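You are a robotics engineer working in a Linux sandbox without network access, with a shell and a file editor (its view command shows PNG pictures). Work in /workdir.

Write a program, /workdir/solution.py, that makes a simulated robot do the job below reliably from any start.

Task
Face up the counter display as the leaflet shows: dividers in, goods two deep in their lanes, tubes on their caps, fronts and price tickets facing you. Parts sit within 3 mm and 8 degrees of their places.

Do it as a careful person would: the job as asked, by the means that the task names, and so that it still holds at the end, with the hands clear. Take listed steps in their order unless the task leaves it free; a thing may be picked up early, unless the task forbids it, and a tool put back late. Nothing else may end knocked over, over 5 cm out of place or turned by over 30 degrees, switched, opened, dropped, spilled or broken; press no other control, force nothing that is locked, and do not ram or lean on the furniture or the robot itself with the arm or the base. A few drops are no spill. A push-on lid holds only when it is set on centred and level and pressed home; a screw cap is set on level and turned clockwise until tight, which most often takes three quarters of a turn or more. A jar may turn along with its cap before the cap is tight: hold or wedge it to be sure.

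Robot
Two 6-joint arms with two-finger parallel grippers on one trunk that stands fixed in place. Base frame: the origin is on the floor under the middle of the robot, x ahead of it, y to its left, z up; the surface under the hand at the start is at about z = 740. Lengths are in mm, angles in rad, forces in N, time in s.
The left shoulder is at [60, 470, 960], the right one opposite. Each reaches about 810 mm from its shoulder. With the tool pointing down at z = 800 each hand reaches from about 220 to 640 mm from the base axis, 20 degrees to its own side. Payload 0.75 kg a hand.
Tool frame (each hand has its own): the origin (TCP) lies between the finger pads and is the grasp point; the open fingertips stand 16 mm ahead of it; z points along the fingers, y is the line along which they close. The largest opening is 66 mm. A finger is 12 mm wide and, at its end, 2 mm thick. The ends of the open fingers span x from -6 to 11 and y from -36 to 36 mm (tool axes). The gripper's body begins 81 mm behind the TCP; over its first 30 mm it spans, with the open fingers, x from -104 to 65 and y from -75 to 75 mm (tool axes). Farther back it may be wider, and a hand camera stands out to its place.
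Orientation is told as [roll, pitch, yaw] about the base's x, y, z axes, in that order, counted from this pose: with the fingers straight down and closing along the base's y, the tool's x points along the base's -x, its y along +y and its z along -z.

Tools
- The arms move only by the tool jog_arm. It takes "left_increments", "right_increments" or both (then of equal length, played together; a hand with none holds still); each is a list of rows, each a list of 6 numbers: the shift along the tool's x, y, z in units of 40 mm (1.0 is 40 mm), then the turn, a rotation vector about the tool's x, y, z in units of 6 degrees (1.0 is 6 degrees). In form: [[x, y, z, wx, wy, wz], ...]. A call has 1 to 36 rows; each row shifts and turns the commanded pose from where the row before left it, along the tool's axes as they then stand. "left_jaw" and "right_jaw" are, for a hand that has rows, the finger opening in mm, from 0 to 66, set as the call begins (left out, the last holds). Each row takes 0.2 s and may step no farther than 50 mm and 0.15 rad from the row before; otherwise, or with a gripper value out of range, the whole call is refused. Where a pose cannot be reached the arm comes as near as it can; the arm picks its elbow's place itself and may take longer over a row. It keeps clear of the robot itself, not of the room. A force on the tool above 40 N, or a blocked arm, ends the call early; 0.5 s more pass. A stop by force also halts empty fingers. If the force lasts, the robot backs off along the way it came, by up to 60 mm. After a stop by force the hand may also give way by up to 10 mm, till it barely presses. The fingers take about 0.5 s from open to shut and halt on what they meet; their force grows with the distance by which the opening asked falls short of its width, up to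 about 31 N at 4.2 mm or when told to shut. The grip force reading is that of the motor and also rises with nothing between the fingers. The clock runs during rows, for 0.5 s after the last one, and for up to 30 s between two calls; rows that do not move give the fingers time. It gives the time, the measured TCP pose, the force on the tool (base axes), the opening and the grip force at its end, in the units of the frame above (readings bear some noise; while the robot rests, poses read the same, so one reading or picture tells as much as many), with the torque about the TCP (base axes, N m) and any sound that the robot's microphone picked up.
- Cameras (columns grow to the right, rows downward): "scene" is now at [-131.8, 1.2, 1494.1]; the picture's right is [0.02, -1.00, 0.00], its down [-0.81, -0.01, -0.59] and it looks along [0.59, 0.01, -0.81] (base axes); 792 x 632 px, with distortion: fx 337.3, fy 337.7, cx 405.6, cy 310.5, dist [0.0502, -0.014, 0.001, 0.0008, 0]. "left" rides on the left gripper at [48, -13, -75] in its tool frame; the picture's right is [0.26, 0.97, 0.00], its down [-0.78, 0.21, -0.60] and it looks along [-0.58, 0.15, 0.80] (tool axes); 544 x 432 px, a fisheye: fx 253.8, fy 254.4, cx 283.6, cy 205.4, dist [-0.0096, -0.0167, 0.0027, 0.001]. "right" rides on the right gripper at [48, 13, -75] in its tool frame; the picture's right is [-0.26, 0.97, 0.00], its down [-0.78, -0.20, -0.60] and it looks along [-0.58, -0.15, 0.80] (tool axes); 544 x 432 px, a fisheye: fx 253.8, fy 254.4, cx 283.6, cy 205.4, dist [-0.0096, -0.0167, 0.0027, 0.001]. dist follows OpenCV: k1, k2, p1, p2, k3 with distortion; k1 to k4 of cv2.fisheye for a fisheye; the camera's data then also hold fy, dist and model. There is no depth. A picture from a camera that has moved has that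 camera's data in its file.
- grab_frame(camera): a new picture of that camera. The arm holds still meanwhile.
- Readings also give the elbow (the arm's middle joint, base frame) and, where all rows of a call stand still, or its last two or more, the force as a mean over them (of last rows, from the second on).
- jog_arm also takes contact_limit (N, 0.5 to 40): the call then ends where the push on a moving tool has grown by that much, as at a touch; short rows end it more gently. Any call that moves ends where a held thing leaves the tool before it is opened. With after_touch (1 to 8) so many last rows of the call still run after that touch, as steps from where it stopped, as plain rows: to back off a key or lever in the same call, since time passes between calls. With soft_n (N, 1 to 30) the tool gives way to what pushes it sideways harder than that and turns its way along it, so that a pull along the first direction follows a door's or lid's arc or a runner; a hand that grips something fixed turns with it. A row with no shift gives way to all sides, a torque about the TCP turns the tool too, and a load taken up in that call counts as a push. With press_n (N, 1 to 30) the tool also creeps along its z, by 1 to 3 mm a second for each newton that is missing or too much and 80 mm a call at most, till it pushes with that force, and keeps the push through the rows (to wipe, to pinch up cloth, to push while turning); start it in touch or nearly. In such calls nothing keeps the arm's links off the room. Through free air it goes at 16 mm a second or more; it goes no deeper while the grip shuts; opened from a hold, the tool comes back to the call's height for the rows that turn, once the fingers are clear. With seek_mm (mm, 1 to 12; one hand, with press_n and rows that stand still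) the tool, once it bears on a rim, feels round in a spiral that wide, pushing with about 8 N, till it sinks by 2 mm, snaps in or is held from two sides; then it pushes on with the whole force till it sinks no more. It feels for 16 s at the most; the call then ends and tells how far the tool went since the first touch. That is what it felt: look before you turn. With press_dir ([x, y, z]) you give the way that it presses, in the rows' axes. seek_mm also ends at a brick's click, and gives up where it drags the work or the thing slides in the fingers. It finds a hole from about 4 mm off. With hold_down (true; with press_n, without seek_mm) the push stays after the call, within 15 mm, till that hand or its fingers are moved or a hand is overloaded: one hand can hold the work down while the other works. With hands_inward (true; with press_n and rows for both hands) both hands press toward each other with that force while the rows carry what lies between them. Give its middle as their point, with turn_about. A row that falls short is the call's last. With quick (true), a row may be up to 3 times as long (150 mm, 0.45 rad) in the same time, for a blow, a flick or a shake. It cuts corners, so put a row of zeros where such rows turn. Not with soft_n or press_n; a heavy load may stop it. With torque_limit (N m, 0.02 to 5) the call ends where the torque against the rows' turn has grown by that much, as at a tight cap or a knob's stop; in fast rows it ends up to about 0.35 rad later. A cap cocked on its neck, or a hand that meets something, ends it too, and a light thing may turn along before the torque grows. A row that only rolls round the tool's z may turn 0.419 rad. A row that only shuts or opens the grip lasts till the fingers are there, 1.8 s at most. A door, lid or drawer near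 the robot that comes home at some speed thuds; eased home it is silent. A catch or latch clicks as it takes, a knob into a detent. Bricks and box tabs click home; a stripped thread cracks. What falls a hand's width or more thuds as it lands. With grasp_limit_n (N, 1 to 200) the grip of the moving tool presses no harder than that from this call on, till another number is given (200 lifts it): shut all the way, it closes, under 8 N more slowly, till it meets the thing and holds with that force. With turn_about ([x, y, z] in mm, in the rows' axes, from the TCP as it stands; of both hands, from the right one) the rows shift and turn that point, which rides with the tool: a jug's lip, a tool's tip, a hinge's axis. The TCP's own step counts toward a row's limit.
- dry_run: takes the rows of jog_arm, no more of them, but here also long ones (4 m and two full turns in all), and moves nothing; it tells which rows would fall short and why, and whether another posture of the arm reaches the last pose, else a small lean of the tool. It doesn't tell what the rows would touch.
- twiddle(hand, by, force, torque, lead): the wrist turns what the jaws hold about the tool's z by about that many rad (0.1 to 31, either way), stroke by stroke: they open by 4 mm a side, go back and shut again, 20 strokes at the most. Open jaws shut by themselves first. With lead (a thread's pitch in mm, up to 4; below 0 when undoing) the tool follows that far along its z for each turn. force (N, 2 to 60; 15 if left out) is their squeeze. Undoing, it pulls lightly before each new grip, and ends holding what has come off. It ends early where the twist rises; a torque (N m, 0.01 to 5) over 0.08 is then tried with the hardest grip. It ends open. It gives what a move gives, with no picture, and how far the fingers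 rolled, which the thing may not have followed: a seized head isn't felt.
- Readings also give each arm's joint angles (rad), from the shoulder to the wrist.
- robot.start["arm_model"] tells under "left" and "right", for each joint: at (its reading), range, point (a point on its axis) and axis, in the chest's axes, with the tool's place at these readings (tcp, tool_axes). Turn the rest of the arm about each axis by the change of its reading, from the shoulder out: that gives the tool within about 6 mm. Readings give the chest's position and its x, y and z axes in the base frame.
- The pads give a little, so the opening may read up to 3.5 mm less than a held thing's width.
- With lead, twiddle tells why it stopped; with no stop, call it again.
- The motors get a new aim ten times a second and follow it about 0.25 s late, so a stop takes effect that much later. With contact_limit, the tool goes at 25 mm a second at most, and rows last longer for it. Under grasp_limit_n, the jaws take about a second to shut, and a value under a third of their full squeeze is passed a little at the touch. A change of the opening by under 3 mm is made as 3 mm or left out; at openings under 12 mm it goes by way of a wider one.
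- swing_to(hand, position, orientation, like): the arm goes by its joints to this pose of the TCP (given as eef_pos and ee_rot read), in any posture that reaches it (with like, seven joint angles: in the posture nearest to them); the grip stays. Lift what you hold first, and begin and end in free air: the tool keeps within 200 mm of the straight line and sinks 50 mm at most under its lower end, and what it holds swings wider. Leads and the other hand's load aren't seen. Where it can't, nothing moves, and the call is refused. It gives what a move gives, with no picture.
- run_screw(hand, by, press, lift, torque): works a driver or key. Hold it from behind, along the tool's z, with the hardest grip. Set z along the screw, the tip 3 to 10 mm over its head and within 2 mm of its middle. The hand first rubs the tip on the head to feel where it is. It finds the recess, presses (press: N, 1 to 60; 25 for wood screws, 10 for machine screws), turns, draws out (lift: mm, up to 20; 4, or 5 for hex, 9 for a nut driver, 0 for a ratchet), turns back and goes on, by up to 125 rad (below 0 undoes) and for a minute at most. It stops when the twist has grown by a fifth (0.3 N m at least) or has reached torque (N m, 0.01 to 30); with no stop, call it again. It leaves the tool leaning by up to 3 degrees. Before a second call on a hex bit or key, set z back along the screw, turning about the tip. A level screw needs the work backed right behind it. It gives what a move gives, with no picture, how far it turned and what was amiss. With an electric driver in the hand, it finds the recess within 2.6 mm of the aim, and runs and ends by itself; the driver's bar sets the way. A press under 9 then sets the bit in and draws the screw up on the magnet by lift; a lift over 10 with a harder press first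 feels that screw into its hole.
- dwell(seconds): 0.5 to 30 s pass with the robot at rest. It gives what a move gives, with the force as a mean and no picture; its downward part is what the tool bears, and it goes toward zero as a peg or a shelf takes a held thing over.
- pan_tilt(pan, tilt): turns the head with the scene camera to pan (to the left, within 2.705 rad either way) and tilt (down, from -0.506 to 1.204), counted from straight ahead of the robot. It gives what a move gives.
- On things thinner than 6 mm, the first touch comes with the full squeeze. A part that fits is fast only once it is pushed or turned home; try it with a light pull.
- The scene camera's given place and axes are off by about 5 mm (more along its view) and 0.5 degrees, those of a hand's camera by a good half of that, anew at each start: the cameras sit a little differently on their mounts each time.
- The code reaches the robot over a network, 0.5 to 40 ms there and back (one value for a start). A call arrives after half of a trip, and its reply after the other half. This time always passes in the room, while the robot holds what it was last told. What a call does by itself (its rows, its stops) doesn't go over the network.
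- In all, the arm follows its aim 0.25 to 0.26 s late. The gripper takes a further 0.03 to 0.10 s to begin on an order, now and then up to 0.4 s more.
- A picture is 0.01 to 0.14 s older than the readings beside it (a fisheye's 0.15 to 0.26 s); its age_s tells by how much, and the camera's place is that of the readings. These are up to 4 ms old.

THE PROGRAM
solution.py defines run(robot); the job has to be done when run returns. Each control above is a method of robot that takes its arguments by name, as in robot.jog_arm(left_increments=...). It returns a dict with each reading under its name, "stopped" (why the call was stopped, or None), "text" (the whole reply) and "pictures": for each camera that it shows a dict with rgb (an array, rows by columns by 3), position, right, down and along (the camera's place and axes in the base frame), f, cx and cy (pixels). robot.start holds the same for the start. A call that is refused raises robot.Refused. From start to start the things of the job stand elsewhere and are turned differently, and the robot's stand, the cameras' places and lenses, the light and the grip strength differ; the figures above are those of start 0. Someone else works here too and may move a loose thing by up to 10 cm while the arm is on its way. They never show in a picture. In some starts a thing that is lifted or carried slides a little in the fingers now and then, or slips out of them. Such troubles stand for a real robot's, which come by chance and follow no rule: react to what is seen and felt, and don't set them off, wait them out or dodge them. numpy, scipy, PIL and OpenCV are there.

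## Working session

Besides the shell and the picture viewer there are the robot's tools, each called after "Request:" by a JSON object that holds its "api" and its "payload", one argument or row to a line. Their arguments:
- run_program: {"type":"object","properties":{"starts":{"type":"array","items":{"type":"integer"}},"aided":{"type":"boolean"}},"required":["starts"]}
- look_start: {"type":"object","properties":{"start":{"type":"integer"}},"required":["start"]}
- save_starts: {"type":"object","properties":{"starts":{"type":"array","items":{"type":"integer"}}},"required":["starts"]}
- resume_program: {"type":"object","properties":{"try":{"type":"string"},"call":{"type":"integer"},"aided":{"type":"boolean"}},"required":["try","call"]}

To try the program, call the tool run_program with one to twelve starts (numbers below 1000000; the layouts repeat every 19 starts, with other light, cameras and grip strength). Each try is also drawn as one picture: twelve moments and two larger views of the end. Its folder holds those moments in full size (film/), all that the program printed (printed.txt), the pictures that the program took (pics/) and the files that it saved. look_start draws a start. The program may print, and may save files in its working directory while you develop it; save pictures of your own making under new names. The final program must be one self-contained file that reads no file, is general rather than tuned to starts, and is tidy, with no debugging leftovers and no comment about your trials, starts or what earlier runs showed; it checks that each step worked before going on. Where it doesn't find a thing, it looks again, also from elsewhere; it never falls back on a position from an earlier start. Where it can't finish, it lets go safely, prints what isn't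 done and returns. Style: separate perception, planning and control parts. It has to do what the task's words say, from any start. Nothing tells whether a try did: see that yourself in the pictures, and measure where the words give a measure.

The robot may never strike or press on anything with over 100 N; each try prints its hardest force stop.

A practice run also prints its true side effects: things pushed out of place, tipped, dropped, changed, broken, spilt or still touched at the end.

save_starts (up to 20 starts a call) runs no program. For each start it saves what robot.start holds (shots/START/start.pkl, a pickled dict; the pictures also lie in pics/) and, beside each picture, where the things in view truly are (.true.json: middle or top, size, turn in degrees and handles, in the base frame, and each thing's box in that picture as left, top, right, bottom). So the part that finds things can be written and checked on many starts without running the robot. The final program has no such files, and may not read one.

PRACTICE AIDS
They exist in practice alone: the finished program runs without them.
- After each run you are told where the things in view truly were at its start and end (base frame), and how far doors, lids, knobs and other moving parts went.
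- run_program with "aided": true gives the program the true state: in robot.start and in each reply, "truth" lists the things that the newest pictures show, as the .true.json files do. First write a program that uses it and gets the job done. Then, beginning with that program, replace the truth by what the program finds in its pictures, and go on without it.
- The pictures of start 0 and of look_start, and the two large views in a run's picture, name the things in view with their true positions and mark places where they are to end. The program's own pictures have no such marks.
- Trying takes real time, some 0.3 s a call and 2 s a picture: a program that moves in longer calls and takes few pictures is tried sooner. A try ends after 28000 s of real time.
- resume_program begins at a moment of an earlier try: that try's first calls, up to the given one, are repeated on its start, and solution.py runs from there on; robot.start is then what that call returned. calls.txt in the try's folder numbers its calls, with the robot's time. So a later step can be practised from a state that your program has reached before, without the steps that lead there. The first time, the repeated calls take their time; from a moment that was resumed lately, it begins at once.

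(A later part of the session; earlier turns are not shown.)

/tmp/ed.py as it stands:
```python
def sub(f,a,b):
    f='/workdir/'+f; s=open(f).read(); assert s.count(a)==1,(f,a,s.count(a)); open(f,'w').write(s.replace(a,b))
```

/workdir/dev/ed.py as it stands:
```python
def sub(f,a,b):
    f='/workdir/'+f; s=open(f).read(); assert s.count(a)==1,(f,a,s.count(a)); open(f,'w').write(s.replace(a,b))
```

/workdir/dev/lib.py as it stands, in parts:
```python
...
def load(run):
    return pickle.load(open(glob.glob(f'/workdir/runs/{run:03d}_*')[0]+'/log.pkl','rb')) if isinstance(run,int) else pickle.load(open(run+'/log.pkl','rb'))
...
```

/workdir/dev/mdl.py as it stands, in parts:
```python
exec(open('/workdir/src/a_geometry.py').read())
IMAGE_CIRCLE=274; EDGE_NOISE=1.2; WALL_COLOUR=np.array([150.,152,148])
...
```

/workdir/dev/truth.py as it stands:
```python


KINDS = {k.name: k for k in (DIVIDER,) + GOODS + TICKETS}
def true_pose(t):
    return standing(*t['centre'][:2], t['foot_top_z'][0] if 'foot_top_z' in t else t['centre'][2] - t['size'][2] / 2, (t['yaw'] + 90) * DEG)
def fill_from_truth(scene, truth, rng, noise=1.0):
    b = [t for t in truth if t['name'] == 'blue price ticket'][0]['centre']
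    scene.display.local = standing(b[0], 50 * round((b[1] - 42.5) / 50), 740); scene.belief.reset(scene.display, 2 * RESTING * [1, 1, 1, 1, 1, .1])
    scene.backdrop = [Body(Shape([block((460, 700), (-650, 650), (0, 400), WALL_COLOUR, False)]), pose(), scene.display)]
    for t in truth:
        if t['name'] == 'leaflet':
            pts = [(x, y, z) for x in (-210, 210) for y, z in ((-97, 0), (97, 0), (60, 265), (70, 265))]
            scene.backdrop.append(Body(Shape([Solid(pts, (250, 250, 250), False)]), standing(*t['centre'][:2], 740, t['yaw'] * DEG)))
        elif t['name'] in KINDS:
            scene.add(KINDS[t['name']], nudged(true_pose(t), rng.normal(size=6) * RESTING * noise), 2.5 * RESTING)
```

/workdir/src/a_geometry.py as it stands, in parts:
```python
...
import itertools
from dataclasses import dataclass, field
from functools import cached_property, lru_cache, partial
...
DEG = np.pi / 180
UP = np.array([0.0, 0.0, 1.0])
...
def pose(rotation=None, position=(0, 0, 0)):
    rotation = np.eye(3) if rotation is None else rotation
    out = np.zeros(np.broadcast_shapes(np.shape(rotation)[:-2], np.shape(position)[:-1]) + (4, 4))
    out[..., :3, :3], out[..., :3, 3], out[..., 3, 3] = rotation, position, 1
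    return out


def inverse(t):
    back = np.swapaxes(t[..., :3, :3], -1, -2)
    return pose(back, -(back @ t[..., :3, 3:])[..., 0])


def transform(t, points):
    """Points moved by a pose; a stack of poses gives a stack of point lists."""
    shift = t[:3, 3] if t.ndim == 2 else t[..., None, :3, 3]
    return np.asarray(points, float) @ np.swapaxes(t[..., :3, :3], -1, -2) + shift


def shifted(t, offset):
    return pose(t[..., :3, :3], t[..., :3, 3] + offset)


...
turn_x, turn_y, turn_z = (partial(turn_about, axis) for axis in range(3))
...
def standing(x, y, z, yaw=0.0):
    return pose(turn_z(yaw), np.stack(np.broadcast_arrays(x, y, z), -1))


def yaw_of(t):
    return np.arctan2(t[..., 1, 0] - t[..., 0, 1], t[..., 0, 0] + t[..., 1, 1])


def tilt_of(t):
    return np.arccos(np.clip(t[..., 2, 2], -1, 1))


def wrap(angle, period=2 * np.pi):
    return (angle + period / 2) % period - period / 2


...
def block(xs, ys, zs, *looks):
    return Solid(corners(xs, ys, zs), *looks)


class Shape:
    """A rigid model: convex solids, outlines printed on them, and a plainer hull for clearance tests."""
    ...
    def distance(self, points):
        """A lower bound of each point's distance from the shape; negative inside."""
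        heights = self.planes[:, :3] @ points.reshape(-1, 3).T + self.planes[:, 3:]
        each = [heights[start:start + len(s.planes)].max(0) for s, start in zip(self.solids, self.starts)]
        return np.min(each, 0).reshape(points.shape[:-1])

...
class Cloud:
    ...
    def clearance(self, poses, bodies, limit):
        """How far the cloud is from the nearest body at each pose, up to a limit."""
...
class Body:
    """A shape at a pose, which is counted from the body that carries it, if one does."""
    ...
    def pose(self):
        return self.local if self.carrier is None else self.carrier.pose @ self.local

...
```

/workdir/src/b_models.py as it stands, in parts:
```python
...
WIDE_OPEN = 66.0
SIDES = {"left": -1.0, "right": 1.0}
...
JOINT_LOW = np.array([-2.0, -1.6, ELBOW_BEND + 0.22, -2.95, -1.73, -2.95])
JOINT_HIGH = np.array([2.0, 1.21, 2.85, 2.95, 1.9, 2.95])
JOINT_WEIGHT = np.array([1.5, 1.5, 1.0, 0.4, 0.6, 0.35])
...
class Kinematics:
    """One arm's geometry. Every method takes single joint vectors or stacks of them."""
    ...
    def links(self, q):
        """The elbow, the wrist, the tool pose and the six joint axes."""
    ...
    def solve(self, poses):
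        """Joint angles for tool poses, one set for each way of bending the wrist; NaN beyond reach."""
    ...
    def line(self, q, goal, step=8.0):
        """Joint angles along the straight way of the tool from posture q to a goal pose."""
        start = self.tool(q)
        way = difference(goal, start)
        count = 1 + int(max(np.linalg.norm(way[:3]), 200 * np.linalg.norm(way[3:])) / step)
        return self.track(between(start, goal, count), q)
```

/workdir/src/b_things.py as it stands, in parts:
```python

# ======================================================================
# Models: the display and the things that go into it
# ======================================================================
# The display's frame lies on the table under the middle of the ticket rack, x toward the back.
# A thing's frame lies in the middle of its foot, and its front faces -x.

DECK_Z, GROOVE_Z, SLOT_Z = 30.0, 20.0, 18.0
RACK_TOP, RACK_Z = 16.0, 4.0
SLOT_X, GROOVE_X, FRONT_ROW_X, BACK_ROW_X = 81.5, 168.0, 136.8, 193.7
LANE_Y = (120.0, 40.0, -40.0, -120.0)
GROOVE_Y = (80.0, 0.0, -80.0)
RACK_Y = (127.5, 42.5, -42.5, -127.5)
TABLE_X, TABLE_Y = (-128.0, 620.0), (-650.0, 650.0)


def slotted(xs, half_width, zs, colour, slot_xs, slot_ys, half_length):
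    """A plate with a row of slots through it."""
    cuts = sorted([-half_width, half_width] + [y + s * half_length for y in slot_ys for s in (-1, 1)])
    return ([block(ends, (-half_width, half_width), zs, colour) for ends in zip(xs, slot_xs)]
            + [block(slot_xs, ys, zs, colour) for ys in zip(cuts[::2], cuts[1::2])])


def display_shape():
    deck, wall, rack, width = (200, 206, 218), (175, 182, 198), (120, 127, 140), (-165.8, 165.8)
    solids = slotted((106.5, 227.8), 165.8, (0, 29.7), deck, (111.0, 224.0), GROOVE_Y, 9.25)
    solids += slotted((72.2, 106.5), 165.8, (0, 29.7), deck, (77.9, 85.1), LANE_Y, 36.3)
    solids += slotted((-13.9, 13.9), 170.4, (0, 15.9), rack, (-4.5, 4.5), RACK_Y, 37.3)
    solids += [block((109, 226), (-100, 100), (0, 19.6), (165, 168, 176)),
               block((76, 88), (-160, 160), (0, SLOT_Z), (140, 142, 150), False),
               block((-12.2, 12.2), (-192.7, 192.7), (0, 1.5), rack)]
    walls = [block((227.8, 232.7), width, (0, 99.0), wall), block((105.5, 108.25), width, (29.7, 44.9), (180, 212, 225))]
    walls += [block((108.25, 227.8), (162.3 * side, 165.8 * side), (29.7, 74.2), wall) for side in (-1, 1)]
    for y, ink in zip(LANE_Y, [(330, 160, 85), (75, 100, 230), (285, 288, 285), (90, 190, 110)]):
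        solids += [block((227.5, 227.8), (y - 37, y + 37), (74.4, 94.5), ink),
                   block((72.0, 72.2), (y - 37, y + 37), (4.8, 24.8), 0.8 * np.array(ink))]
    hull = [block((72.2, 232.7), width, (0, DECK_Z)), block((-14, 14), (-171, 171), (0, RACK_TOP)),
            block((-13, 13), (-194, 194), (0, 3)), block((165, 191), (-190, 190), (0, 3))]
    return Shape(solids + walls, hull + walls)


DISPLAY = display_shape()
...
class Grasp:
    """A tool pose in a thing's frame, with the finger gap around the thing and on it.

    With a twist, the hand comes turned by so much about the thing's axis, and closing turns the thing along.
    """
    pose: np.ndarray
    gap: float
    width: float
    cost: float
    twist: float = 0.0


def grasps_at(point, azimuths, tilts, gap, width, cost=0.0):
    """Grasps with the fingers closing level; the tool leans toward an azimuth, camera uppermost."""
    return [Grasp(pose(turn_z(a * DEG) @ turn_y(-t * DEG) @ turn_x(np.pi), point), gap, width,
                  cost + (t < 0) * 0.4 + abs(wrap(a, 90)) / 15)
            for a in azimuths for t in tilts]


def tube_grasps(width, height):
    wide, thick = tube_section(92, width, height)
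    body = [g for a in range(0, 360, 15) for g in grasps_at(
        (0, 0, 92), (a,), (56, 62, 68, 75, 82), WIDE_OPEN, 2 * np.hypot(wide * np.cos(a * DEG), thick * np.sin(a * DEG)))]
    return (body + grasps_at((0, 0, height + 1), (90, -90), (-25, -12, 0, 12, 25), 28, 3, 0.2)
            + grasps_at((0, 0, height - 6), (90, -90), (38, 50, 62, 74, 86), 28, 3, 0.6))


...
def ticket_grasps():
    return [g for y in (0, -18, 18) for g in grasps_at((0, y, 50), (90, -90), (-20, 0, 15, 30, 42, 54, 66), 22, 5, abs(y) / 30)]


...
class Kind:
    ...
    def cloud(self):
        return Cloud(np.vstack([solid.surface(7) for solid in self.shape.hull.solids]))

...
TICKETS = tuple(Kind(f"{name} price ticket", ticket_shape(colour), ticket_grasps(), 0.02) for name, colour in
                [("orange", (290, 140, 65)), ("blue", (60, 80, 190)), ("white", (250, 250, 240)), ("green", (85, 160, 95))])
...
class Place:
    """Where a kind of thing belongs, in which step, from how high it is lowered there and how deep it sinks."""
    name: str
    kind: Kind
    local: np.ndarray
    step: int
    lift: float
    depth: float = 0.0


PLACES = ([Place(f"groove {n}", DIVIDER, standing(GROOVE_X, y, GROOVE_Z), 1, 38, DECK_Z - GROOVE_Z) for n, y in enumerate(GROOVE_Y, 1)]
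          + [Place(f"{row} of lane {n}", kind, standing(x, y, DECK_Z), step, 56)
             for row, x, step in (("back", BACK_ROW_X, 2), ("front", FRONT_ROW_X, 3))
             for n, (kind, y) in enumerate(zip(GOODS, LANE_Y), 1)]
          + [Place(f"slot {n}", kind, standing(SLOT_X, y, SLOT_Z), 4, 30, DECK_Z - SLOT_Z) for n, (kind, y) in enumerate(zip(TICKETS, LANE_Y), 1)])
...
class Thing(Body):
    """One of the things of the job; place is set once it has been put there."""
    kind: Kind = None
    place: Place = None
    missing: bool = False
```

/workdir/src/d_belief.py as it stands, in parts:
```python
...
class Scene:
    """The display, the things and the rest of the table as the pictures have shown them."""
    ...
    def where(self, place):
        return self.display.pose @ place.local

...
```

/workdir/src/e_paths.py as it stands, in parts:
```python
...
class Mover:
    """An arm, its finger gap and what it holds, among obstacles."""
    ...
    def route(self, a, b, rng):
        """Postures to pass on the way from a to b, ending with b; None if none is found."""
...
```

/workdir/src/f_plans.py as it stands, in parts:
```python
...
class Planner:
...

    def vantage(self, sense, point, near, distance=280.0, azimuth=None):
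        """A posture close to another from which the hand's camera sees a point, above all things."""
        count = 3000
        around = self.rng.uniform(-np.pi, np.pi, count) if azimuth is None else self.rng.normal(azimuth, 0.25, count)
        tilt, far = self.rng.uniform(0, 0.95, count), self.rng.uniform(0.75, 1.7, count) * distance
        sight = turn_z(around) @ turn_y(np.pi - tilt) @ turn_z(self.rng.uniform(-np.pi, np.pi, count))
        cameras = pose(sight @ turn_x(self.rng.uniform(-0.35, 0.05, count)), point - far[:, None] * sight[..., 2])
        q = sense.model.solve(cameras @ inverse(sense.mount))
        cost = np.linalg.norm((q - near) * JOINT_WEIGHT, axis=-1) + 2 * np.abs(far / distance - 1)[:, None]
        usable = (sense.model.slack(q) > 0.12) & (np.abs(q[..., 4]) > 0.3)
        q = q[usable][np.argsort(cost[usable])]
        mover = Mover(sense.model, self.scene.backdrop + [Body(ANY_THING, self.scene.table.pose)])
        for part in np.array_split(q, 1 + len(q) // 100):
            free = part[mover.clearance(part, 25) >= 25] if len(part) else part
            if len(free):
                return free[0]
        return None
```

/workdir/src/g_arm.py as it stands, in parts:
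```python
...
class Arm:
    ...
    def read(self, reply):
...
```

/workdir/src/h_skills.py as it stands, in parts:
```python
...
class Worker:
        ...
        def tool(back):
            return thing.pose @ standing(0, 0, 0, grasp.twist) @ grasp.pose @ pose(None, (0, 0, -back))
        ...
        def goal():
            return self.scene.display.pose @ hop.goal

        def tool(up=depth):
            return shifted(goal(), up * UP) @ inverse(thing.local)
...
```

```bash
cd /workdir && python3 - <<'E'
exec(open('/workdir/dev/ed.py').read())
sub('src/b_things.py','''the finger gap around the thing and on it.

    With a twist, the hand comes turned by so much about the thing's axis, and closing turns the thing along.
    """''','''the finger gap around the thing and on it.

    A grasp that steers may be begun at an angle: closing the fingers turns the thing into line.
    """''')
sub('src/b_things.py','    twist: float = 0.0\n','    steers: bool = False\n')
sub('src/b_things.py','''def grasps_at(point, azimuths, tilts, gap, width, cost=0.0):''','''def grasps_at(point, azimuths, tilts, gap, width, cost=0.0, steers=False):''')
sub('src/b_things.py','''cost + (t < 0) * 0.4 + abs(wrap(a, 90)) / 15)''','''cost + (t < 0) * 0.4 + abs(wrap(a, 90)) / 60, steers)''')
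sub('src/b_things.py','''(-25, -12, 0, 12, 25), 28, 3, 0.2)''','''(-25, -12, 0, 12, 25), 28, 6, 0.5, True)''')
sub('src/b_things.py','''(38, 50, 62, 74, 86), 28, 3, 0.6))''','''(38, 50, 62, 74, 86), 28, 6, 1.0, True))''')
sub('src/b_things.py','''[g for y in (0, -18, 18) for g in grasps_at((0, y, 50), (90, -90), (-20, 0, 15, 30, 42, 54, 66), 22, 5, abs(y) / 30)]''',
  '''[g for y in (0, -18, 18) for g in grasps_at((0, y, 56), (90, -90), (-24, -12, 0, 12, 24), 20, 5, abs(y) / 30)]''')
sub('src/b_things.py','''    """Where a kind of thing belongs, in which step, from how high it is lowered there and how deep it sinks."""''',
 '''    """Where a kind of thing belongs, in which step, from how high it is lowered there and how deep it sinks."""''')
s=open('src/f_plans.py').read()
vant=s[s.index('    def vantage('):]
open('src/f_plans.py','w').write('''

# ======================================================================
# Planning: which hand takes what, how, and by way of which spots
# ======================================================================

MODELS = tuple(Kinematics(hand) for hand in SIDES)
MARGIN = np.array([0.1, 0.05, 0.17, 0.1, 0.1, 0.1])
STANDOFF, HOP_COST = 90.0, 5.0
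LIFTS = (30.0, 56.0, 112.0)
TWISTS = np.array([-50, -35, -18, 18, 35, 50]) * DEG
TICKET_LEANS = np.array([12, 15, 18, 21, 24]) * DEG
TICKET_BITE = 3.5
GRIP, OUTSIDE, ABOVE, GATE = 0, 4, 6, 8
ANY_THING = Shape([block(TABLE_X, TABLE_Y, (0, 205))])


def stations(tools, lift):
    """Tool poses on the empty hand's way from a grasp (up to OUTSIDE) and on the loaded hand's (up to GATE)."""
    back = np.array([0, 12, 28, 55, STANDOFF, 0, 0, 25, 50])[:, None]
    up = np.array([0, 0, 0, 0, 0, 0.5, 1, 1, 1])[:, None] * lift
    return shifted(tools[..., None, :, :], up * UP - back * tools[..., None, :3, 2])


def reach(tools, caution=1.0):
    """Postures for rows of tool poses, by arm and wrist bend, and the strain of each row."""
    q = np.swapaxes(np.stack([model.solve(tools) for model in MODELS]), -2, -3)
    room = np.minimum(q - JOINT_LOW, JOINT_HIGH - q).min(-2) / MARGIN
    room[..., 4] = np.minimum(room[..., 4], np.abs(q[..., 4]).min(-1) / 0.25)
    easy = (room.min(-1) > caution) & (np.ptp(q, axis=-2).max(-1) < 1.5 - 0.3 * caution)
    return q, np.where(easy, np.sum(np.maximum(room, 1) ** -2.0, -1), np.inf)


@dataclass
class Visit:
    """A hand's visit to a pose of a thing: the postures at its stations, and how the thing is lifted and twisted."""
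    pose: np.ndarray
    lift: float
    twist: float
    postures: np.ndarray


class Access:
    """The cheapest known visits to take or leave a thing somewhere, by arm, grasp and wrist bend."""

    def __init__(self, kind):
        self.kind = kind
        self.costs = np.full((2, len(kind.grasps), 2), np.inf)
        self.visits = np.empty(self.costs.shape, object)
        self.gates = np.zeros(self.costs.shape + (6,))

    def add(self, at, lift, bodies, twist=0.0, extra=0.0, caution=1.0):
        """Try all grasps on the thing at a pose, and keep the visits that are cheaper than those known."""
        kind, at_turned = self.kind, at @ standing(0, 0, 0, twist)
        tried = np.flatnonzero([grasp.steers or not twist for grasp in kind.grasps])
        q, costs = reach(stations(at_turned @ kind.tools[tried], lift), caution)
        costs += extra + np.array([kind.grasps[i].cost / 2 for i in tried])[:, None]
        gaps = np.array([WIDE_OPEN if twist else kind.grasps[i].gap for i in tried])
        loose = [b for b in bodies if isinstance(b, Thing) and b.is_loose]
        fixed = [b for b in bodies if b not in loose]
        needed = min(1.5, kind.cloud.clearance(shifted(at, 3 * UP)[None], bodies, 5)[0] - 0.7) - 2 * (1 - caution)
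        for arm, gap in itertools.product(range(2), set(gaps)):
            row, bend = np.nonzero((costs[arm] < self.costs[arm, tried]) & (gaps == gap)[:, None])
            if not len(row):
                continue
            ways, grasp = q[arm, row, bend], tried[row]
            room = np.minimum(*[Mover(MODELS[arm], group, gap).clearance(ways.reshape(-1, 6), 25 + more) - more
                                for group, more in ((fixed, 0), (loose, 4 * caution))]).reshape(len(ways), -1).min(1)
            carried = MODELS[arm].tool(ways[:, OUTSIDE + 1:]) @ inverse(kind.tools[grasp, None])
            free = kind.cloud.clearance(carried.reshape(-1, 4, 4), bodies, 5).reshape(len(ways), -1).min(1) > needed
            total = costs[arm, row, bend] + np.where(free & (room > 3.5 * caution), (9 / np.maximum(room, 1)) ** 2, np.inf)
            for k in np.flatnonzero(total < self.costs[arm, grasp, bend]):
                index = arm, grasp[k], bend[k]
                self.costs[index], self.gates[index] = total[k], ways[k, GATE]
                self.visits[index] = Visit(at, lift, twist, ways[k])
        return self


@dataclass
class Hop:
    """One carry of a thing: into its place, or else to a spot on the table."""
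    thing: Thing
    place: Place
    hand: str
    grasp: Grasp
    source: Visit
    target: Visit
    cost: float


class Planner:
    def __init__(self, scene, rng):
        self.scene, self.rng = scene, rng
        self.spot_tables, self.entry_costs = {}, {}

    def exit(self, thing, bodies):
        """The ways to take a thing from where it is."""
        access, local = Access(thing.kind), transform(inverse(self.scene.display.pose), thing.pose[:3, 3])
        steers = any(grasp.steers for grasp in thing.kind.grasps) and tilt_of(thing.pose) < 0.1
        for lift in LIFTS if DISPLAY.hull.distance(local) < 110 else LIFTS[:1]:
            access.add(thing.pose, lift, bodies, extra=(lift - LIFTS[0]) / 200)
            for twist in TWISTS if steers and access.costs.min() > 0.9 else ():
                access.add(thing.pose, lift, bodies, twist, 1 + (twist / 0.6) ** 2 + (lift - LIFTS[0]) / 200)
        return access

    def entry(self, place, bodies, kind=None, caution=1.0):
        """The ways to put a thing into its place. A ticket has to go in leaning, for the goods stand close behind."""
        access, at = Access(kind or place.kind), self.scene.where(place)
        if place.kind in TICKETS:
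            for lean in TICKET_LEANS:
                leaning = at @ pose(turn_y(-lean), (place.depth - TICKET_BITE) * UP)
                access.add(leaning, place.lift, bodies, extra=(lean / 0.2) ** 2, caution=caution)
        else:
            for yaw in np.arange(0, 2 * np.pi - 0.1, place.kind.period):
                access.add(at @ standing(0, 0, 0, yaw), place.lift, bodies, caution=caution)
        return access

    def spots(self, kind):
        """Upright poses all over the table, and the strain of each by arm and grasp."""
        if kind not in self.spot_tables:
            x, y, yaw = self.rng.uniform((TABLE_X[0] + 25, -560, -np.pi), (300, 560, np.pi), (5000, 3)).T
            x[::3] = self.rng.uniform(TABLE_X[0] + 25, -30, len(x[::3]))
            poses = self.scene.table.pose @ standing(x, y, 0, yaw)
            poses = poses[(np.abs(poses[:, 1, 3]) < 480) & (self.room_at(kind, poses, [self.scene.display]) > 12)][:1800]
            tools = [stations(part[:, None] @ kind.tools, LIFTS[0])[:, :, [GRIP, OUTSIDE]] for part in np.array_split(poses, 20)]
            strain = np.concatenate([reach(part)[1].min(-1) for part in tools], 1)
            self.spot_tables[kind] = poses, np.moveaxis(strain, 0, 1) + [grasp.cost / 2 for grasp in kind.grasps]
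        return self.spot_tables[kind]

    def room_at(self, kind, poses, bodies):
        """How far a thing standing at each pose would be from other bodies and from the table's edge."""
        inside = transform(inverse(self.scene.table.pose) @ poses, kind.shape.hull.points)
        edge = np.minimum(inside[..., 0] - TABLE_X[0], TABLE_Y[1] - np.abs(inside[..., 1])).min(1)
        return np.minimum(edge, kind.cloud.clearance(poses, [b for b in bodies if b is not self.scene.table], 70))

    def hop(self, thing, place, source, target, onward=0.0):
        """The best single carry between two accesses for which there is a way."""
        way = np.linalg.norm((source.gates[:, :, :, None] - target.gates[:, :, None]) * JOINT_WEIGHT, axis=-1)
        costs = source.costs[..., None] + target.costs[:, :, None] + 0.25 * way + 3 * (way > 2.5)
        arm, grasp, first, second = np.unravel_index(np.argmin(costs), costs.shape)
        if np.isinf(costs.min()):
            return None
        return Hop(thing, place, MODELS[arm].hand, source.kind.grasps[grasp], source.visits[arm, grasp, first],
                   target.visits[arm, grasp, second], costs.min() + onward)

    def relay(self, thing, source, finish, bodies, allowed=None):
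        """The first hop of the cheapest chain of spots. finish: the last hop's cost by arm and grasp.

        With allowed, a test of spots, the thing is only to be set aside on one that passes it.
        """
        poses, strain = self.spots(source.kind)
        room = self.room_at(thing.kind, poses, bodies)
        crowding = np.where((room > 14) & (allowed is None or allowed(poses)), (25 / np.maximum(room, 1)) ** 2, np.inf)
        poses, strain, crowding = (values[np.isfinite(crowding)] for values in (poses, strain, crowding))
        walk = np.linalg.norm(poses[:, :3, 3] - thing.pose[:3, 3], axis=1) / 400
        start, checked = source.costs.min(-1), {}
        for _ in range(80 if len(poses) else 0):
            last = (strain + finish).min((1, 2)) + crowding
            middle = strain + last[:, None, None] + HOP_COST
            before = (strain + middle.min(0)).min((1, 2)) + crowding
            onward = np.minimum(last, before)
            if allowed is not None:
                onward = crowding + 0.5 * np.minimum(onward, 20)
            total = (strain + start).min((1, 2)) + onward + walk
            chain = [np.argmin(total)]
            if np.isinf(total[chain[0]]):
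                return None
            if allowed is None and before[chain[0]] < last[chain[0]]:
                chain.append(np.argmin((middle + strain[chain[0]]).min((1, 2))))
            unchecked = [spot for spot in chain if spot not in checked]
            if not unchecked:
                return self.hop(thing, None, source, checked[chain[0]], onward[chain[0]] + HOP_COST)
            checked[unchecked[0]] = Access(source.kind).add(poses[unchecked[0]], LIFTS[0], bodies)
            strain[unchecked[0]] = np.maximum(checked[unchecked[0]].costs.min(-1) - 0.3, 0)
        return None

    def outlook(self, filled, waiting):
        """The least cost of entering all waiting places, in the best order, once others are filled."""
        costs = []
        for place in waiting:
            beside = frozenset(p for p in filled if np.linalg.norm(p.local[:2, 3] - place.local[:2, 3]) < 125)
            if (place, beside) not in self.entry_costs:
                bodies = [self.scene.display, *self.scene.backdrop] + [Body(p.kind.shape, self.scene.where(p)) for p in beside]
                self.entry_costs[place, beside] = self.entry(place, bodies).costs.min(initial=40)
            costs.append(self.entry_costs[place, beside] + self.outlook(filled | {place}, waiting - {place}))
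        return min(costs, default=0.0)

    def first_hops(self, jobs, ignored=()):
        """For pairs of a thing and a place, the first hop of a way that brings it there; cheapest first."""
        filled, waiting = {thing.place for thing in self.scene.things} - {None}, {place for _, place in jobs}
        hops, others = [], []
        for thing, place in jobs:
            bodies = self.scene.bodies(but=(thing, *ignored))
            source, target = self.exit(thing, bodies), self.entry(place, bodies)
            later = self.outlook(filled | {place}, waiting - {place})
            hops += filter(None, [self.hop(thing, place, source, target, later)])
            finish = target.costs.min(-1) + later
            if np.isfinite(finish.min()) and np.isfinite(source.costs.min()) and thing.kind not in TICKETS:
                others.append((source.costs.min() + finish.min(), thing, source, finish, bodies))
        for least, *job in sorted(others, key=lambda job: job[0]):
            if least + HOP_COST + 2 < min((hop.cost for hop in hops), default=np.inf):
                hops += filter(None, [self.relay(*job)])
        return sorted(hops, key=lambda hop: hop.cost)

    def clearing_hop(self, wanted):
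        """A hop that sets aside a loose thing which is in the way of a wanted hop."""
        model = Kinematics(wanted.hand)
        postures = np.vstack([wanted.source.postures, wanted.target.postures])
        mover = Mover(model, [], WIDE_OPEN, wanted.thing.kind.cloud, inverse(wanted.grasp.pose))
        room = {thing: replace(mover, bodies=[thing]).clearance(postures).min()
                for thing in self.scene.things if thing.is_loose and thing is not wanted.thing}
        blockers = sorted((thing for thing in room if room[thing] < 13), key=room.get)
        _, wrists, tools, _ = model.links(postures)
        swept = np.vstack([np.linspace(wrists, tools[:, :3, 3], 5).reshape(-1, 3), transform(self.scene.display.pose, [(150, 0, 0)])])

        def aside(poses):
            return np.linalg.norm(poses[:, None, :2, 3] - swept[:, :2], axis=-1).min(1) > 150
        for thing in blockers:
            bodies = self.scene.bodies(but=[thing])
            place = next(p for p in PLACES[::-1] if p.kind is thing.kind)
            finish = self.entry(place, [self.scene.display]).costs.min(-1)
            hop = self.relay(thing, self.exit(thing, bodies), finish, bodies, aside)
            if hop is not None:
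                return replace(hop, cost=wanted.cost + len(blockers) * (HOP_COST + 1))
        return None

    def next_hops(self, jobs):
        """What could be done next toward the jobs, the best first."""
        hops = self.first_hops(jobs)
        best = hops[0].cost if hops else np.inf
        waiting = frozenset(place for _, place in jobs)
        if best > self.outlook({thing.place for thing in self.scene.things} - {None}, waiting) + HOP_COST + 3:
            for wanted in self.first_hops(jobs, [thing for thing in self.scene.things if thing.is_loose])[:3]:
                if wanted.cost + HOP_COST + 1 < best:
                    hops += filter(None, [self.clearing_hop(wanted)])
        return sorted(hops, key=lambda hop: hop.cost)

'''+vant)
sub('src/a_geometry.py','from dataclasses import dataclass, field','from dataclasses import dataclass, replace')
sub('src/b_things.py','''    missing: bool = False
''','''    missing: bool = False

    @property
    def is_loose(self):
        """Whether it stands on the bare table, where anyone may move it."""
        return self.place is None and self.carrier is None and not self.missing and self.kind not in TICKETS
''')
E
cat > dev/t2.py <<'E'
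exec(open('lib.py').read()); exec(open('truth.py').read())
import sys
def start_truth(st):
    tr={}
    for c in ('scene','left','right'):
        for t in json.load(open(f'/workdir/shots/{st}/pics/000_{c}.true.json'))['things']: tr[(t['name'],*t['centre'])]=t
    return list(tr.values())
def describe(sc,hop):
    g=hop.grasp.pose; z=g[:3,2]; goal=inverse(sc.display.pose)@hop.target.pose; m=Kinematics(hop.hand); B=sc.bodies(but=[hop.thing])
    room=[Mover(m,B,hop.grasp.gap).clearance(v.postures).min() for v in (hop.source,hop.target)]
    return '%-19s %-13s -> %-16s (%4.0f %4.0f %4.0f) %s h%3.0f tilt %2.0f az %3.0f lift %3.0f tw %3.0f lean %2.0f room %2.0f %2.0f cost %4.1f'%(hop.thing.kind.name,np.round(hop.thing.pose[:2,3]),hop.place.name if hop.place else 'spot',*goal[:2,3],yaw_of(goal)/DEG,hop.hand[0],g[2,3],np.arccos(-z[2])/DEG,np.arctan2(-g[0,1],g[1,1])/DEG%180,hop.source.lift,hop.source.twist/DEG,tilt_of(goal)/DEG,*room,hop.cost)
def why(sc,pl,t,p):
    out=''
    for B in (sc.bodies(but=(t,)),[b for b in sc.bodies() if not isinstance(b,Thing) or b.place],[sc.display,sc.table]):
        out+=' | src %s tgt %s'%(pl.exit(t,B).costs.min((1,2)),pl.entry(p,B).costs.min((1,2)))
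    print('     ',t.kind.name,np.round(t.pose[:2,3]),round(yaw_of(t.pose)/DEG),p.name,out)
PARK=np.array([-0.6,-0.6,1.9,0,1.5,0])
if __name__=='__main__':
  for st in map(int,sys.argv[1:]):
    rng=np.random.default_rng(0); sc=Scene(); fill_from_truth(sc,start_truth(st),rng,0); pl=Planner(sc,rng); print('start',st,len(sc.things),sc.display.pose[:2,3]); N=0; T0=time.time(); Q={h:PARK for h in SIDES}
    for step in (1,2,3,4):
        for n in range(14):
            t0=time.time(); jobs=[(t,p) for p in PLACES if p.step==step and not any(t.place is p for t in sc.things) for t in sc.things if t.kind is p.kind and t.place is None]
            if not jobs: break
            hops=pl.next_hops(jobs)
            if not hops:
                print('  STUCK')
                for t,p in jobs: why(sc,pl,t,p)
                t,p=jobs[0]; t.local=sc.where(p); t.place=p; continue
            h=hops[0]; N+=1; t1=time.time(); m=Kinematics(h.hand)
            r1=Mover(m,sc.bodies(),h.grasp.gap).route(Q[h.hand],h.source.postures[OUTSIDE],rng)
            r2=Mover(m,sc.bodies(but=[h.thing]),h.grasp.width,h.thing.kind.cloud,inverse(h.grasp.pose)).route(h.source.postures[GATE],h.target.postures[GATE],rng)
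            Q={k:PARK for k in SIDES}; Q[h.hand]=h.target.postures[OUTSIDE]
            print('  ',describe(sc,h),'%.1fs'%(t1-t0),*['NOROUTE' if r is None else len(r) for r in (r1,r2)],'%.1fs'%(time.time()-t1),flush=True); h.thing.local=sc.where(h.place) if h.place else h.target.pose; h.thing.place=h.place
    print('hops',N,'%.0fs'%(time.time()-T0))
E
cd dev; export OMP_NUM_THREADS=1; python3 t2.py 1 3 & python3 t2.py 6 8 > /tmp/b.txt; wait; cat /tmp/b.txt
```

```text
start 1 15 [408.   0.]
   lane divider        [ 346. -231.] -> groove 3         ( 168  -80    0) r h 47 tilt 30 az   0 lift  30 tw   0 lean  0 room 20 22 cost  2.7 2.3s 2 2 0.3s
   lane divider        [450. -35.]   -> groove 1         ( 168   80    0) l h 47 tilt 42 az   0 lift  30 tw   0 lean  0 room 10 21 cost  2.9 1.0s 1 2 0.1s
   lane divider        [330.  83.]   -> spot             ( -80  239  -99) l h 47 tilt  0 az   0 lift  30 tw   0 lean  0 room 30 21 cost  9.8 6.8s 1 2 0.1s
   lane divider        [328. 239.]   -> groove 2         ( 168    0  180) l h 47 tilt 42 az 180 lift  30 tw   0 lean  0 room 30 15 cost  3.3 0.2s 1 3 0.2s
   navy tube           [ 520. -287.] -> back of lane 2   ( 194   40    0) r h 92 tilt 62 az  30 lift  30 tw   0 lean  0 room 30 14 cost  4.6 2.6s 3 2 0.4s
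   white tube          [337. -67.]   -> spot             (  28 -283   27) r h171 tilt  0 az  90 lift  30 tw   0 lean  0 room 30 30 cost  8.5 17.2s 2 2 0.1s
   white tube          [ 436. -283.] -> back of lane 3   ( 194  -40    0) r h 92 tilt 56 az  75 lift  30 tw   0 lean  0 room 30 13 cost  2.7 1.0s 2 2 0.2s
   green serum box     [350. 395.]   -> spot             ( -69  161   13) l h116 tilt 12 az 180 lift  30 tw   0 lean  0 room 30 30 cost  8.0 1.8s 1 2 0.1s
   green serum box     [339. 161.]   -> back of lane 4   ( 194 -120    0) r h116 tilt 62 az  90 lift  30 tw   0 lean  0 room 18 30 cost  2.0 0.6s 1 3 0.2s
   orange tube         [614. 401.]   -> spot             ( 216  423   34) l h 92 tilt 56 az  30 lift  30 tw   0 lean  0 room 30 30 cost  7.2 2.1s 1 2 0.9s
   orange tube         [624. 423.]   -> back of lane 1   ( 194  120    0) l h 92 tilt 68 az  90 lift  30 tw   0 lean  0 room 28 15 cost  1.1 0.4s 2 2 1.0s
   navy tube           [447. 462.]   -> front of lane 2  ( 137   40    0) l h 92 tilt 56 az  15 lift  30 tw   0 lean  0 room 30 19 cost 10.1 2.5s 2 2 0.4s
   white tube          [432. 263.]   -> spot             ( -74  168   13) l h171 tilt  0 az  90 lift  30 tw   0 lean  0 room 30 30 cost 12.6 1.0s 1 2 0.1s
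   white tube          [334. 168.]   -> front of lane 3  ( 137  -40    0) r h164 tilt 62 az  90 lift  30 tw   0 lean  0 room 30 15 cost  6.4 0.9s 1 2 0.1s
   green serum box     [ 681. -467.] -> spot             ( 251 -449   58) r h116 tilt 62 az  90 lift  30 tw   0 lean  0 room 30 30 cost 13.3 0.8s 2 1 0.1s
   green serum box     [ 659. -449.] -> front of lane 4  ( 137 -120    0) r h116 tilt 74 az   0 lift  30 tw   0 lean  0 room 30  4 cost 10.8 0.3s 2 3 2.4s
   orange tube         [ 713. -161.] -> spot             ( -62  -38   96) r h184 tilt 62 az  90 lift  30 tw -50 lean  0 room 30 30 cost 13.0 1.1s 2 2 0.2s
   orange tube         [346. -38.]   -> front of lane 1  ( 137  120    0) l h184 tilt 50 az  90 lift  30 tw   0 lean  0 room 30 19 cost  2.2 0.6s 1 2 1.2s
   blue price ticket   [408.  43.]   -> slot 2           (  82   40    0) l h 56 tilt 12 az  90 lift  30 tw   0 lean 18 room 28 12 cost 13.7 2.2s 2 1 0.1s
   green price ticket  [408. -42.]   -> slot 4           (  82 -120    0) r h 56 tilt  0 az  90 lift  30 tw   0 lean 18 room 28  8 cost 10.5 0.6s 1 1 0.1s
   white price ticket  [408. 128.]   -> slot 3           (  82  -40    0) l h 56 tilt 24 az  90 lift  30 tw   0 lean 18 room 29 14 cost  6.8 0.3s 1 2 0.1s
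  STUCK
      orange price ticket [ 408. -127.] 0 slot 1  | src [ inf 0.24] tgt [3.09  inf] | src [ inf 0.24] tgt [3.09  inf] | src [ inf 0.24] tgt [1.38  inf]
hops 21 55s
start 3 15 [358. 100.]
   lane divider        [300. 331.]   -> groove 1         ( 168   80  180) l h 47 tilt  0 az   0 lift  30 tw   0 lean  0 room 24 21 cost  2.1 4.1s 2 2 0.4s
   lane divider        [398. 132.]   -> groove 2         ( 168    0    0) l h 47 tilt 15 az   0 lift  30 tw   0 lean  0 room  9 21 cost  2.1 1.2s 1 2 0.1s
   lane divider        [ 327. -159.] -> groove 3         ( 168  -80  180) l h 47 tilt 42 az 180 lift  30 tw   0 lean  0 room 27 21 cost  1.9 0.3s 1 2 0.3s
   green serum box     [ 426. -256.] -> back of lane 4   ( 194 -120    0) r h116 tilt 50 az   0 lift  30 tw   0 lean  0 room 30 30 cost  3.0 3.0s 1 2 0.1s
   orange tube         [289. 432.]   -> back of lane 1   ( 194  120    0) l h 92 tilt 56 az  30 lift  30 tw   0 lean  0 room 18 13 cost  8.5 1.6s 2 2 0.2s
   white tube          [ 366. -420.] -> spot             (  26 -258  -82) r h171 tilt 12 az  90 lift  30 tw   0 lean  0 room 30 30 cost 14.6 15.9s 1 1 0.0s
   white tube          [ 384. -158.] -> back of lane 3   ( 194  -40    0) l h 92 tilt 62 az 165 lift  30 tw   0 lean  0 room 14  9 cost  8.4 1.6s 2 2 0.3s
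   navy tube           [ 546. -304.] -> spot             ( -53 -252  -82) r h 92 tilt 68 az  15 lift  30 tw   0 lean  0 room 30 30 cost 13.6 2.7s 1 1 0.1s
   navy tube           [ 305. -152.] -> back of lane 2   ( 194   40    0) l h 92 tilt 75 az   0 lift  30 tw   0 lean  0 room 14  4 cost  7.8 0.9s 2 2 0.3s
   navy tube           [402. 321.]   -> front of lane 2  ( 137   40    0) l h201 tilt 25 az  90 lift  30 tw   0 lean  0 room 30 28 cost  6.5 3.0s 2 2 0.2s
   white tube          [637. 301.]   -> spot             ( 267  266 -100) l h 92 tilt 68 az 105 lift  30 tw   0 lean  0 room 14 25 cost 12.6 1.8s 2 2 0.2s
   white tube          [625. 366.]   -> front of lane 3  ( 137  -40    0) l h 92 tilt 56 az  30 lift  30 tw   0 lean  0 room 30  9 cost  6.7 1.2s 2 NOROUTE 4.3s
   orange tube         [ 661. -116.] -> spot             ( -70 -118  -38) r h 92 tilt 68 az 180 lift  30 tw   0 lean  0 room  9 19 cost 12.2 3.1s 1 NOROUTE 3.4s
   orange tube         [288. -18.]   -> front of lane 1  ( 137  120    0) l h191 tilt 25 az  90 lift  30 tw   0 lean  0 room 30 28 cost  4.7 0.8s 1 2 0.1s
   green serum box     [451. 503.]   -> spot             ( 153  336  -73) l h116 tilt 12 az 180 lift  30 tw   0 lean  0 room 30 30 cost 11.8 1.5s 1 1 0.0s
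   green serum box     [511. 436.]   -> front of lane 4  ( 137 -120    0) l h116 tilt 74 az   0 lift  30 tw   0 lean  0 room 30  4 cost 10.1 0.1s 2 3 2.3s
   blue price ticket   [358. 143.]   -> slot 2           (  82   40    0) l h 56 tilt 12 az  90 lift  30 tw   0 lean 18 room 28 12 cost 13.4 3.0s 1 1 0.0s
   white price ticket  [358. 228.]   -> slot 3           (  82  -40    0) l h 56 tilt  0 az  90 lift  30 tw   0 lean 18 room 28 16 cost 10.5 0.7s 1 2 0.1s
   green price ticket  [358.  58.]   -> slot 4           (  82 -120    0) l h 56 tilt  0 az  90 lift  30 tw   0 lean 18 room 28  8 cost  7.6 0.5s 1 1 0.0s
   orange price ticket [358. -27.]   -> slot 1           (  82  120    0) l h 56 tilt 12 az  90 lift  30 tw   0 lean 18 room 28 13 cost  4.1 0.2s 1 2 0.1s
hops 20 60s
start 6 15 [ 408. -100.]
   lane divider        [339.  11.]   -> groove 3         ( 168  -80    0) r h 47 tilt  0 az 180 lift  30 tw   0 lean  0 room 27 21 cost  2.9 3.6s 3 3 0.4s
   navy tube           [ 451. -125.] -> spot             ( -31 -374   74) r h201 tilt 12 az  90 lift  30 tw   0 lean  0 room 30 30 cost  7.7 13.1s 1 2 2.2s
   lane divider        [ 356. -108.] -> groove 2         ( 168    0  180) r h 47 tilt 30 az 180 lift  30 tw   0 lean  0 room 20 22 cost  1.7 0.9s 1 2 0.1s
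   lane divider        [340. 151.]   -> spot             ( -66  212  -87) l h 47 tilt  0 az 180 lift  30 tw   0 lean  0 room 30 30 cost  7.4 1.1s 1 1 0.1s
   lane divider        [342. 112.]   -> groove 1         ( 168   80  180) r h 47 tilt 42 az 180 lift  30 tw   0 lean  0 room 19 15 cost  2.1 0.2s 1 2 0.1s
   orange tube         [496. 178.]   -> back of lane 1   ( 194  120    0) l h 92 tilt 68 az 105 lift  30 tw   0 lean  0 room 30 15 cost  4.1 2.5s 3 2 0.5s
   navy tube           [ 377. -474.] -> back of lane 2   ( 194   40    0) r h 92 tilt 68 az  15 lift  30 tw   0 lean  0 room 30  8 cost  7.0 0.9s 1 3 0.7s
   white tube          [ 513. -420.] -> back of lane 3   ( 194  -40    0) r h164 tilt 50 az  90 lift  30 tw   0 lean  0 room 30 28 cost  3.1 0.5s 1 2 0.4s
   green serum box     [ 391. -380.] -> back of lane 4   ( 194 -120    0) r h116 tilt 62 az  90 lift  30 tw   0 lean  0 room 30 30 cost  1.1 0.1s 2 2 0.1s
   orange tube         [ 545. -554.] -> front of lane 1  ( 137  120    0) r h 92 tilt 56 az  30 lift  30 tw   0 lean  0 room 30 10 cost  8.1 2.3s 3 2 0.9s
   green serum box     [360. 333.]   -> spot             ( -36  290   86) l h116 tilt 12 az 180 lift  30 tw   0 lean  0 room 30 30 cost 12.1 3.4s 1 1 0.1s
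   green serum box     [372. 190.]   -> front of lane 4  ( 137 -120    0) r h116 tilt 62 az   0 lift  30 tw   0 lean  0 room 19 17 cost  6.9 0.7s 2 2 0.2s
   white tube          [526. 418.]   -> spot             ( -40  259  118) l h171 tilt  0 az  90 lift  30 tw   0 lean  0 room 30 30 cost 12.6 2.3s 1 1 0.1s
   white tube          [368. 159.]   -> front of lane 3  ( 137  -40    0) r h 92 tilt 62 az 150 lift  30 tw   0 lean  0 room 18 11 cost  6.6 0.7s 2 2 0.3s
  STUCK
      navy tube [594. 315.] -2 front of lane 2  | src [0.36  inf] tgt [inf inf] | src [0.36  inf] tgt [ inf 4.31] | src [0.36  inf] tgt [0.7  0.28]
   blue price ticket   [408. -57.]   -> slot 2           (  82   40    0) r h 56 tilt  0 az  90 lift  30 tw   0 lean 18 room 28 12 cost 13.6 2.6s 1 1 0.1s
   green price ticket  [ 408. -142.] -> slot 4           (  82 -120    0) r h 56 tilt  0 az  90 lift  30 tw   0 lean 18 room 28  8 cost 10.4 0.7s 1 1 0.0s
   orange price ticket [ 408. -227.] -> slot 1           (  82  120    0) r h 56 tilt 24 az  90 lift  30 tw   0 lean 18 room 29 13 cost  6.8 0.4s 1 2 0.1s
   white price ticket  [408.  28.]   -> slot 3           (  82  -40    0) r h 56 tilt 12 az  90 lift  30 tw   0 lean 18 room 28 15 cost  3.9 0.2s 1 2 0.1s
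hops 18 44s
start 8 15 [408. -50.]
   lane divider        [ 355. -346.] -> groove 3         ( 168  -80    0) r h 47 tilt 30 az   0 lift  30 tw   0 lean  0 room 30 22 cost  1.9 2.7s 1 2 0.1s
   lane divider        [491. 211.]   -> groove 1         ( 168   80    0) l h 47 tilt 30 az   0 lift  30 tw   0 lean  0 room 14 17 cost  3.6 1.1s 1 2 0.1s
   lane divider        [ 455. -134.] -> groove 2         ( 168    0  180) r h 47 tilt 42 az 180 lift  30 tw   0 lean  0 room  9 23 cost  3.1 0.3s 2 2 1.3s
   white tube          [ 664. -316.] -> back of lane 3   ( 194  -40    0) r h 92 tilt 68 az 165 lift  30 tw   0 lean  0 room 30 15 cost  4.6 2.5s 3 NOROUTE 2.5s
   orange tube         [406. 313.]   -> back of lane 1   ( 194  120    0) l h 92 tilt 56 az 165 lift  30 tw   0 lean  0 room 30 13 cost  9.6 1.3s 1 2 0.1s
   green serum box     [ 417. -475.] -> back of lane 4   ( 194 -120    0) r h116 tilt 74 az   0 lift  30 tw   0 lean  0 room 30  4 cost 17.2 3.5s 1 3 0.9s
   navy tube           [ 677. -203.] -> spot             ( 254 -342   43) r h194 tilt 50 az  90 lift 112 tw  18 lean  0 room 28 30 cost 17.3 4.2s 2 2 0.3s
   navy tube           [ 662. -392.] -> back of lane 2   ( 194   40    0) r h 92 tilt 75 az   0 lift  30 tw   0 lean  0 room 14  4 cost  9.1 0.6s 2 3 1.4s
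   orange tube         [ 503. -378.] -> front of lane 1  ( 137  120    0) r h 92 tilt 62 az  30 lift  30 tw   0 lean  0 room 30 10 cost  8.3 3.2s 2 2 2.9s
   green serum box     [573. 290.]   -> spot             ( -73  115   -1) l h116 tilt 12 az 180 lift  30 tw   0 lean  0 room 30 30 cost 12.4 1.2s 1 2 0.1s
   green serum box     [335.  65.]   -> front of lane 4  ( 137 -120    0) r h116 tilt 38 az   0 lift  30 tw   0 lean  0 room 30 19 cost  6.4 1.1s 1 2 0.1s
   white tube          [672. 183.]   -> front of lane 3  ( 137  -40    0) l h 92 tilt 62 az 150 lift  30 tw   0 lean  0 room 30 11 cost  7.1 0.8s 1 3 0.3s
  STUCK
      navy tube [674.  74.] -119 front of lane 2  | src [inf inf] tgt [inf inf] | src [inf inf] tgt [4.71 4.42] | src [2.79  inf] tgt [0.44 0.35]
   blue price ticket   [408.  -8.]   -> slot 2           (  82   40    0) l h 56 tilt 24 az  90 lift  30 tw   0 lean 18 room 23 12 cost 13.7 2.0s 1 2 0.1s
   green price ticket  [408. -93.]   -> slot 4           (  82 -120    0) r h 56 tilt  0 az  90 lift  30 tw   0 lean 18 room 28  8 cost 10.4 0.6s 1 1 0.0s
   orange price ticket [ 408. -178.] -> slot 1           (  82  120    0) r h 56 tilt 24 az  90 lift  30 tw   0 lean 18 room 29 13 cost  7.1 0.3s 1 2 0.1s
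   white price ticket  [408.  77.]   -> slot 3           (  82  -40    0) l h 56 tilt 24 az  90 lift  30 tw   0 lean 21 room 29 19 cost  5.2 0.2s 1 2 0.1s
hops 16 38s
```

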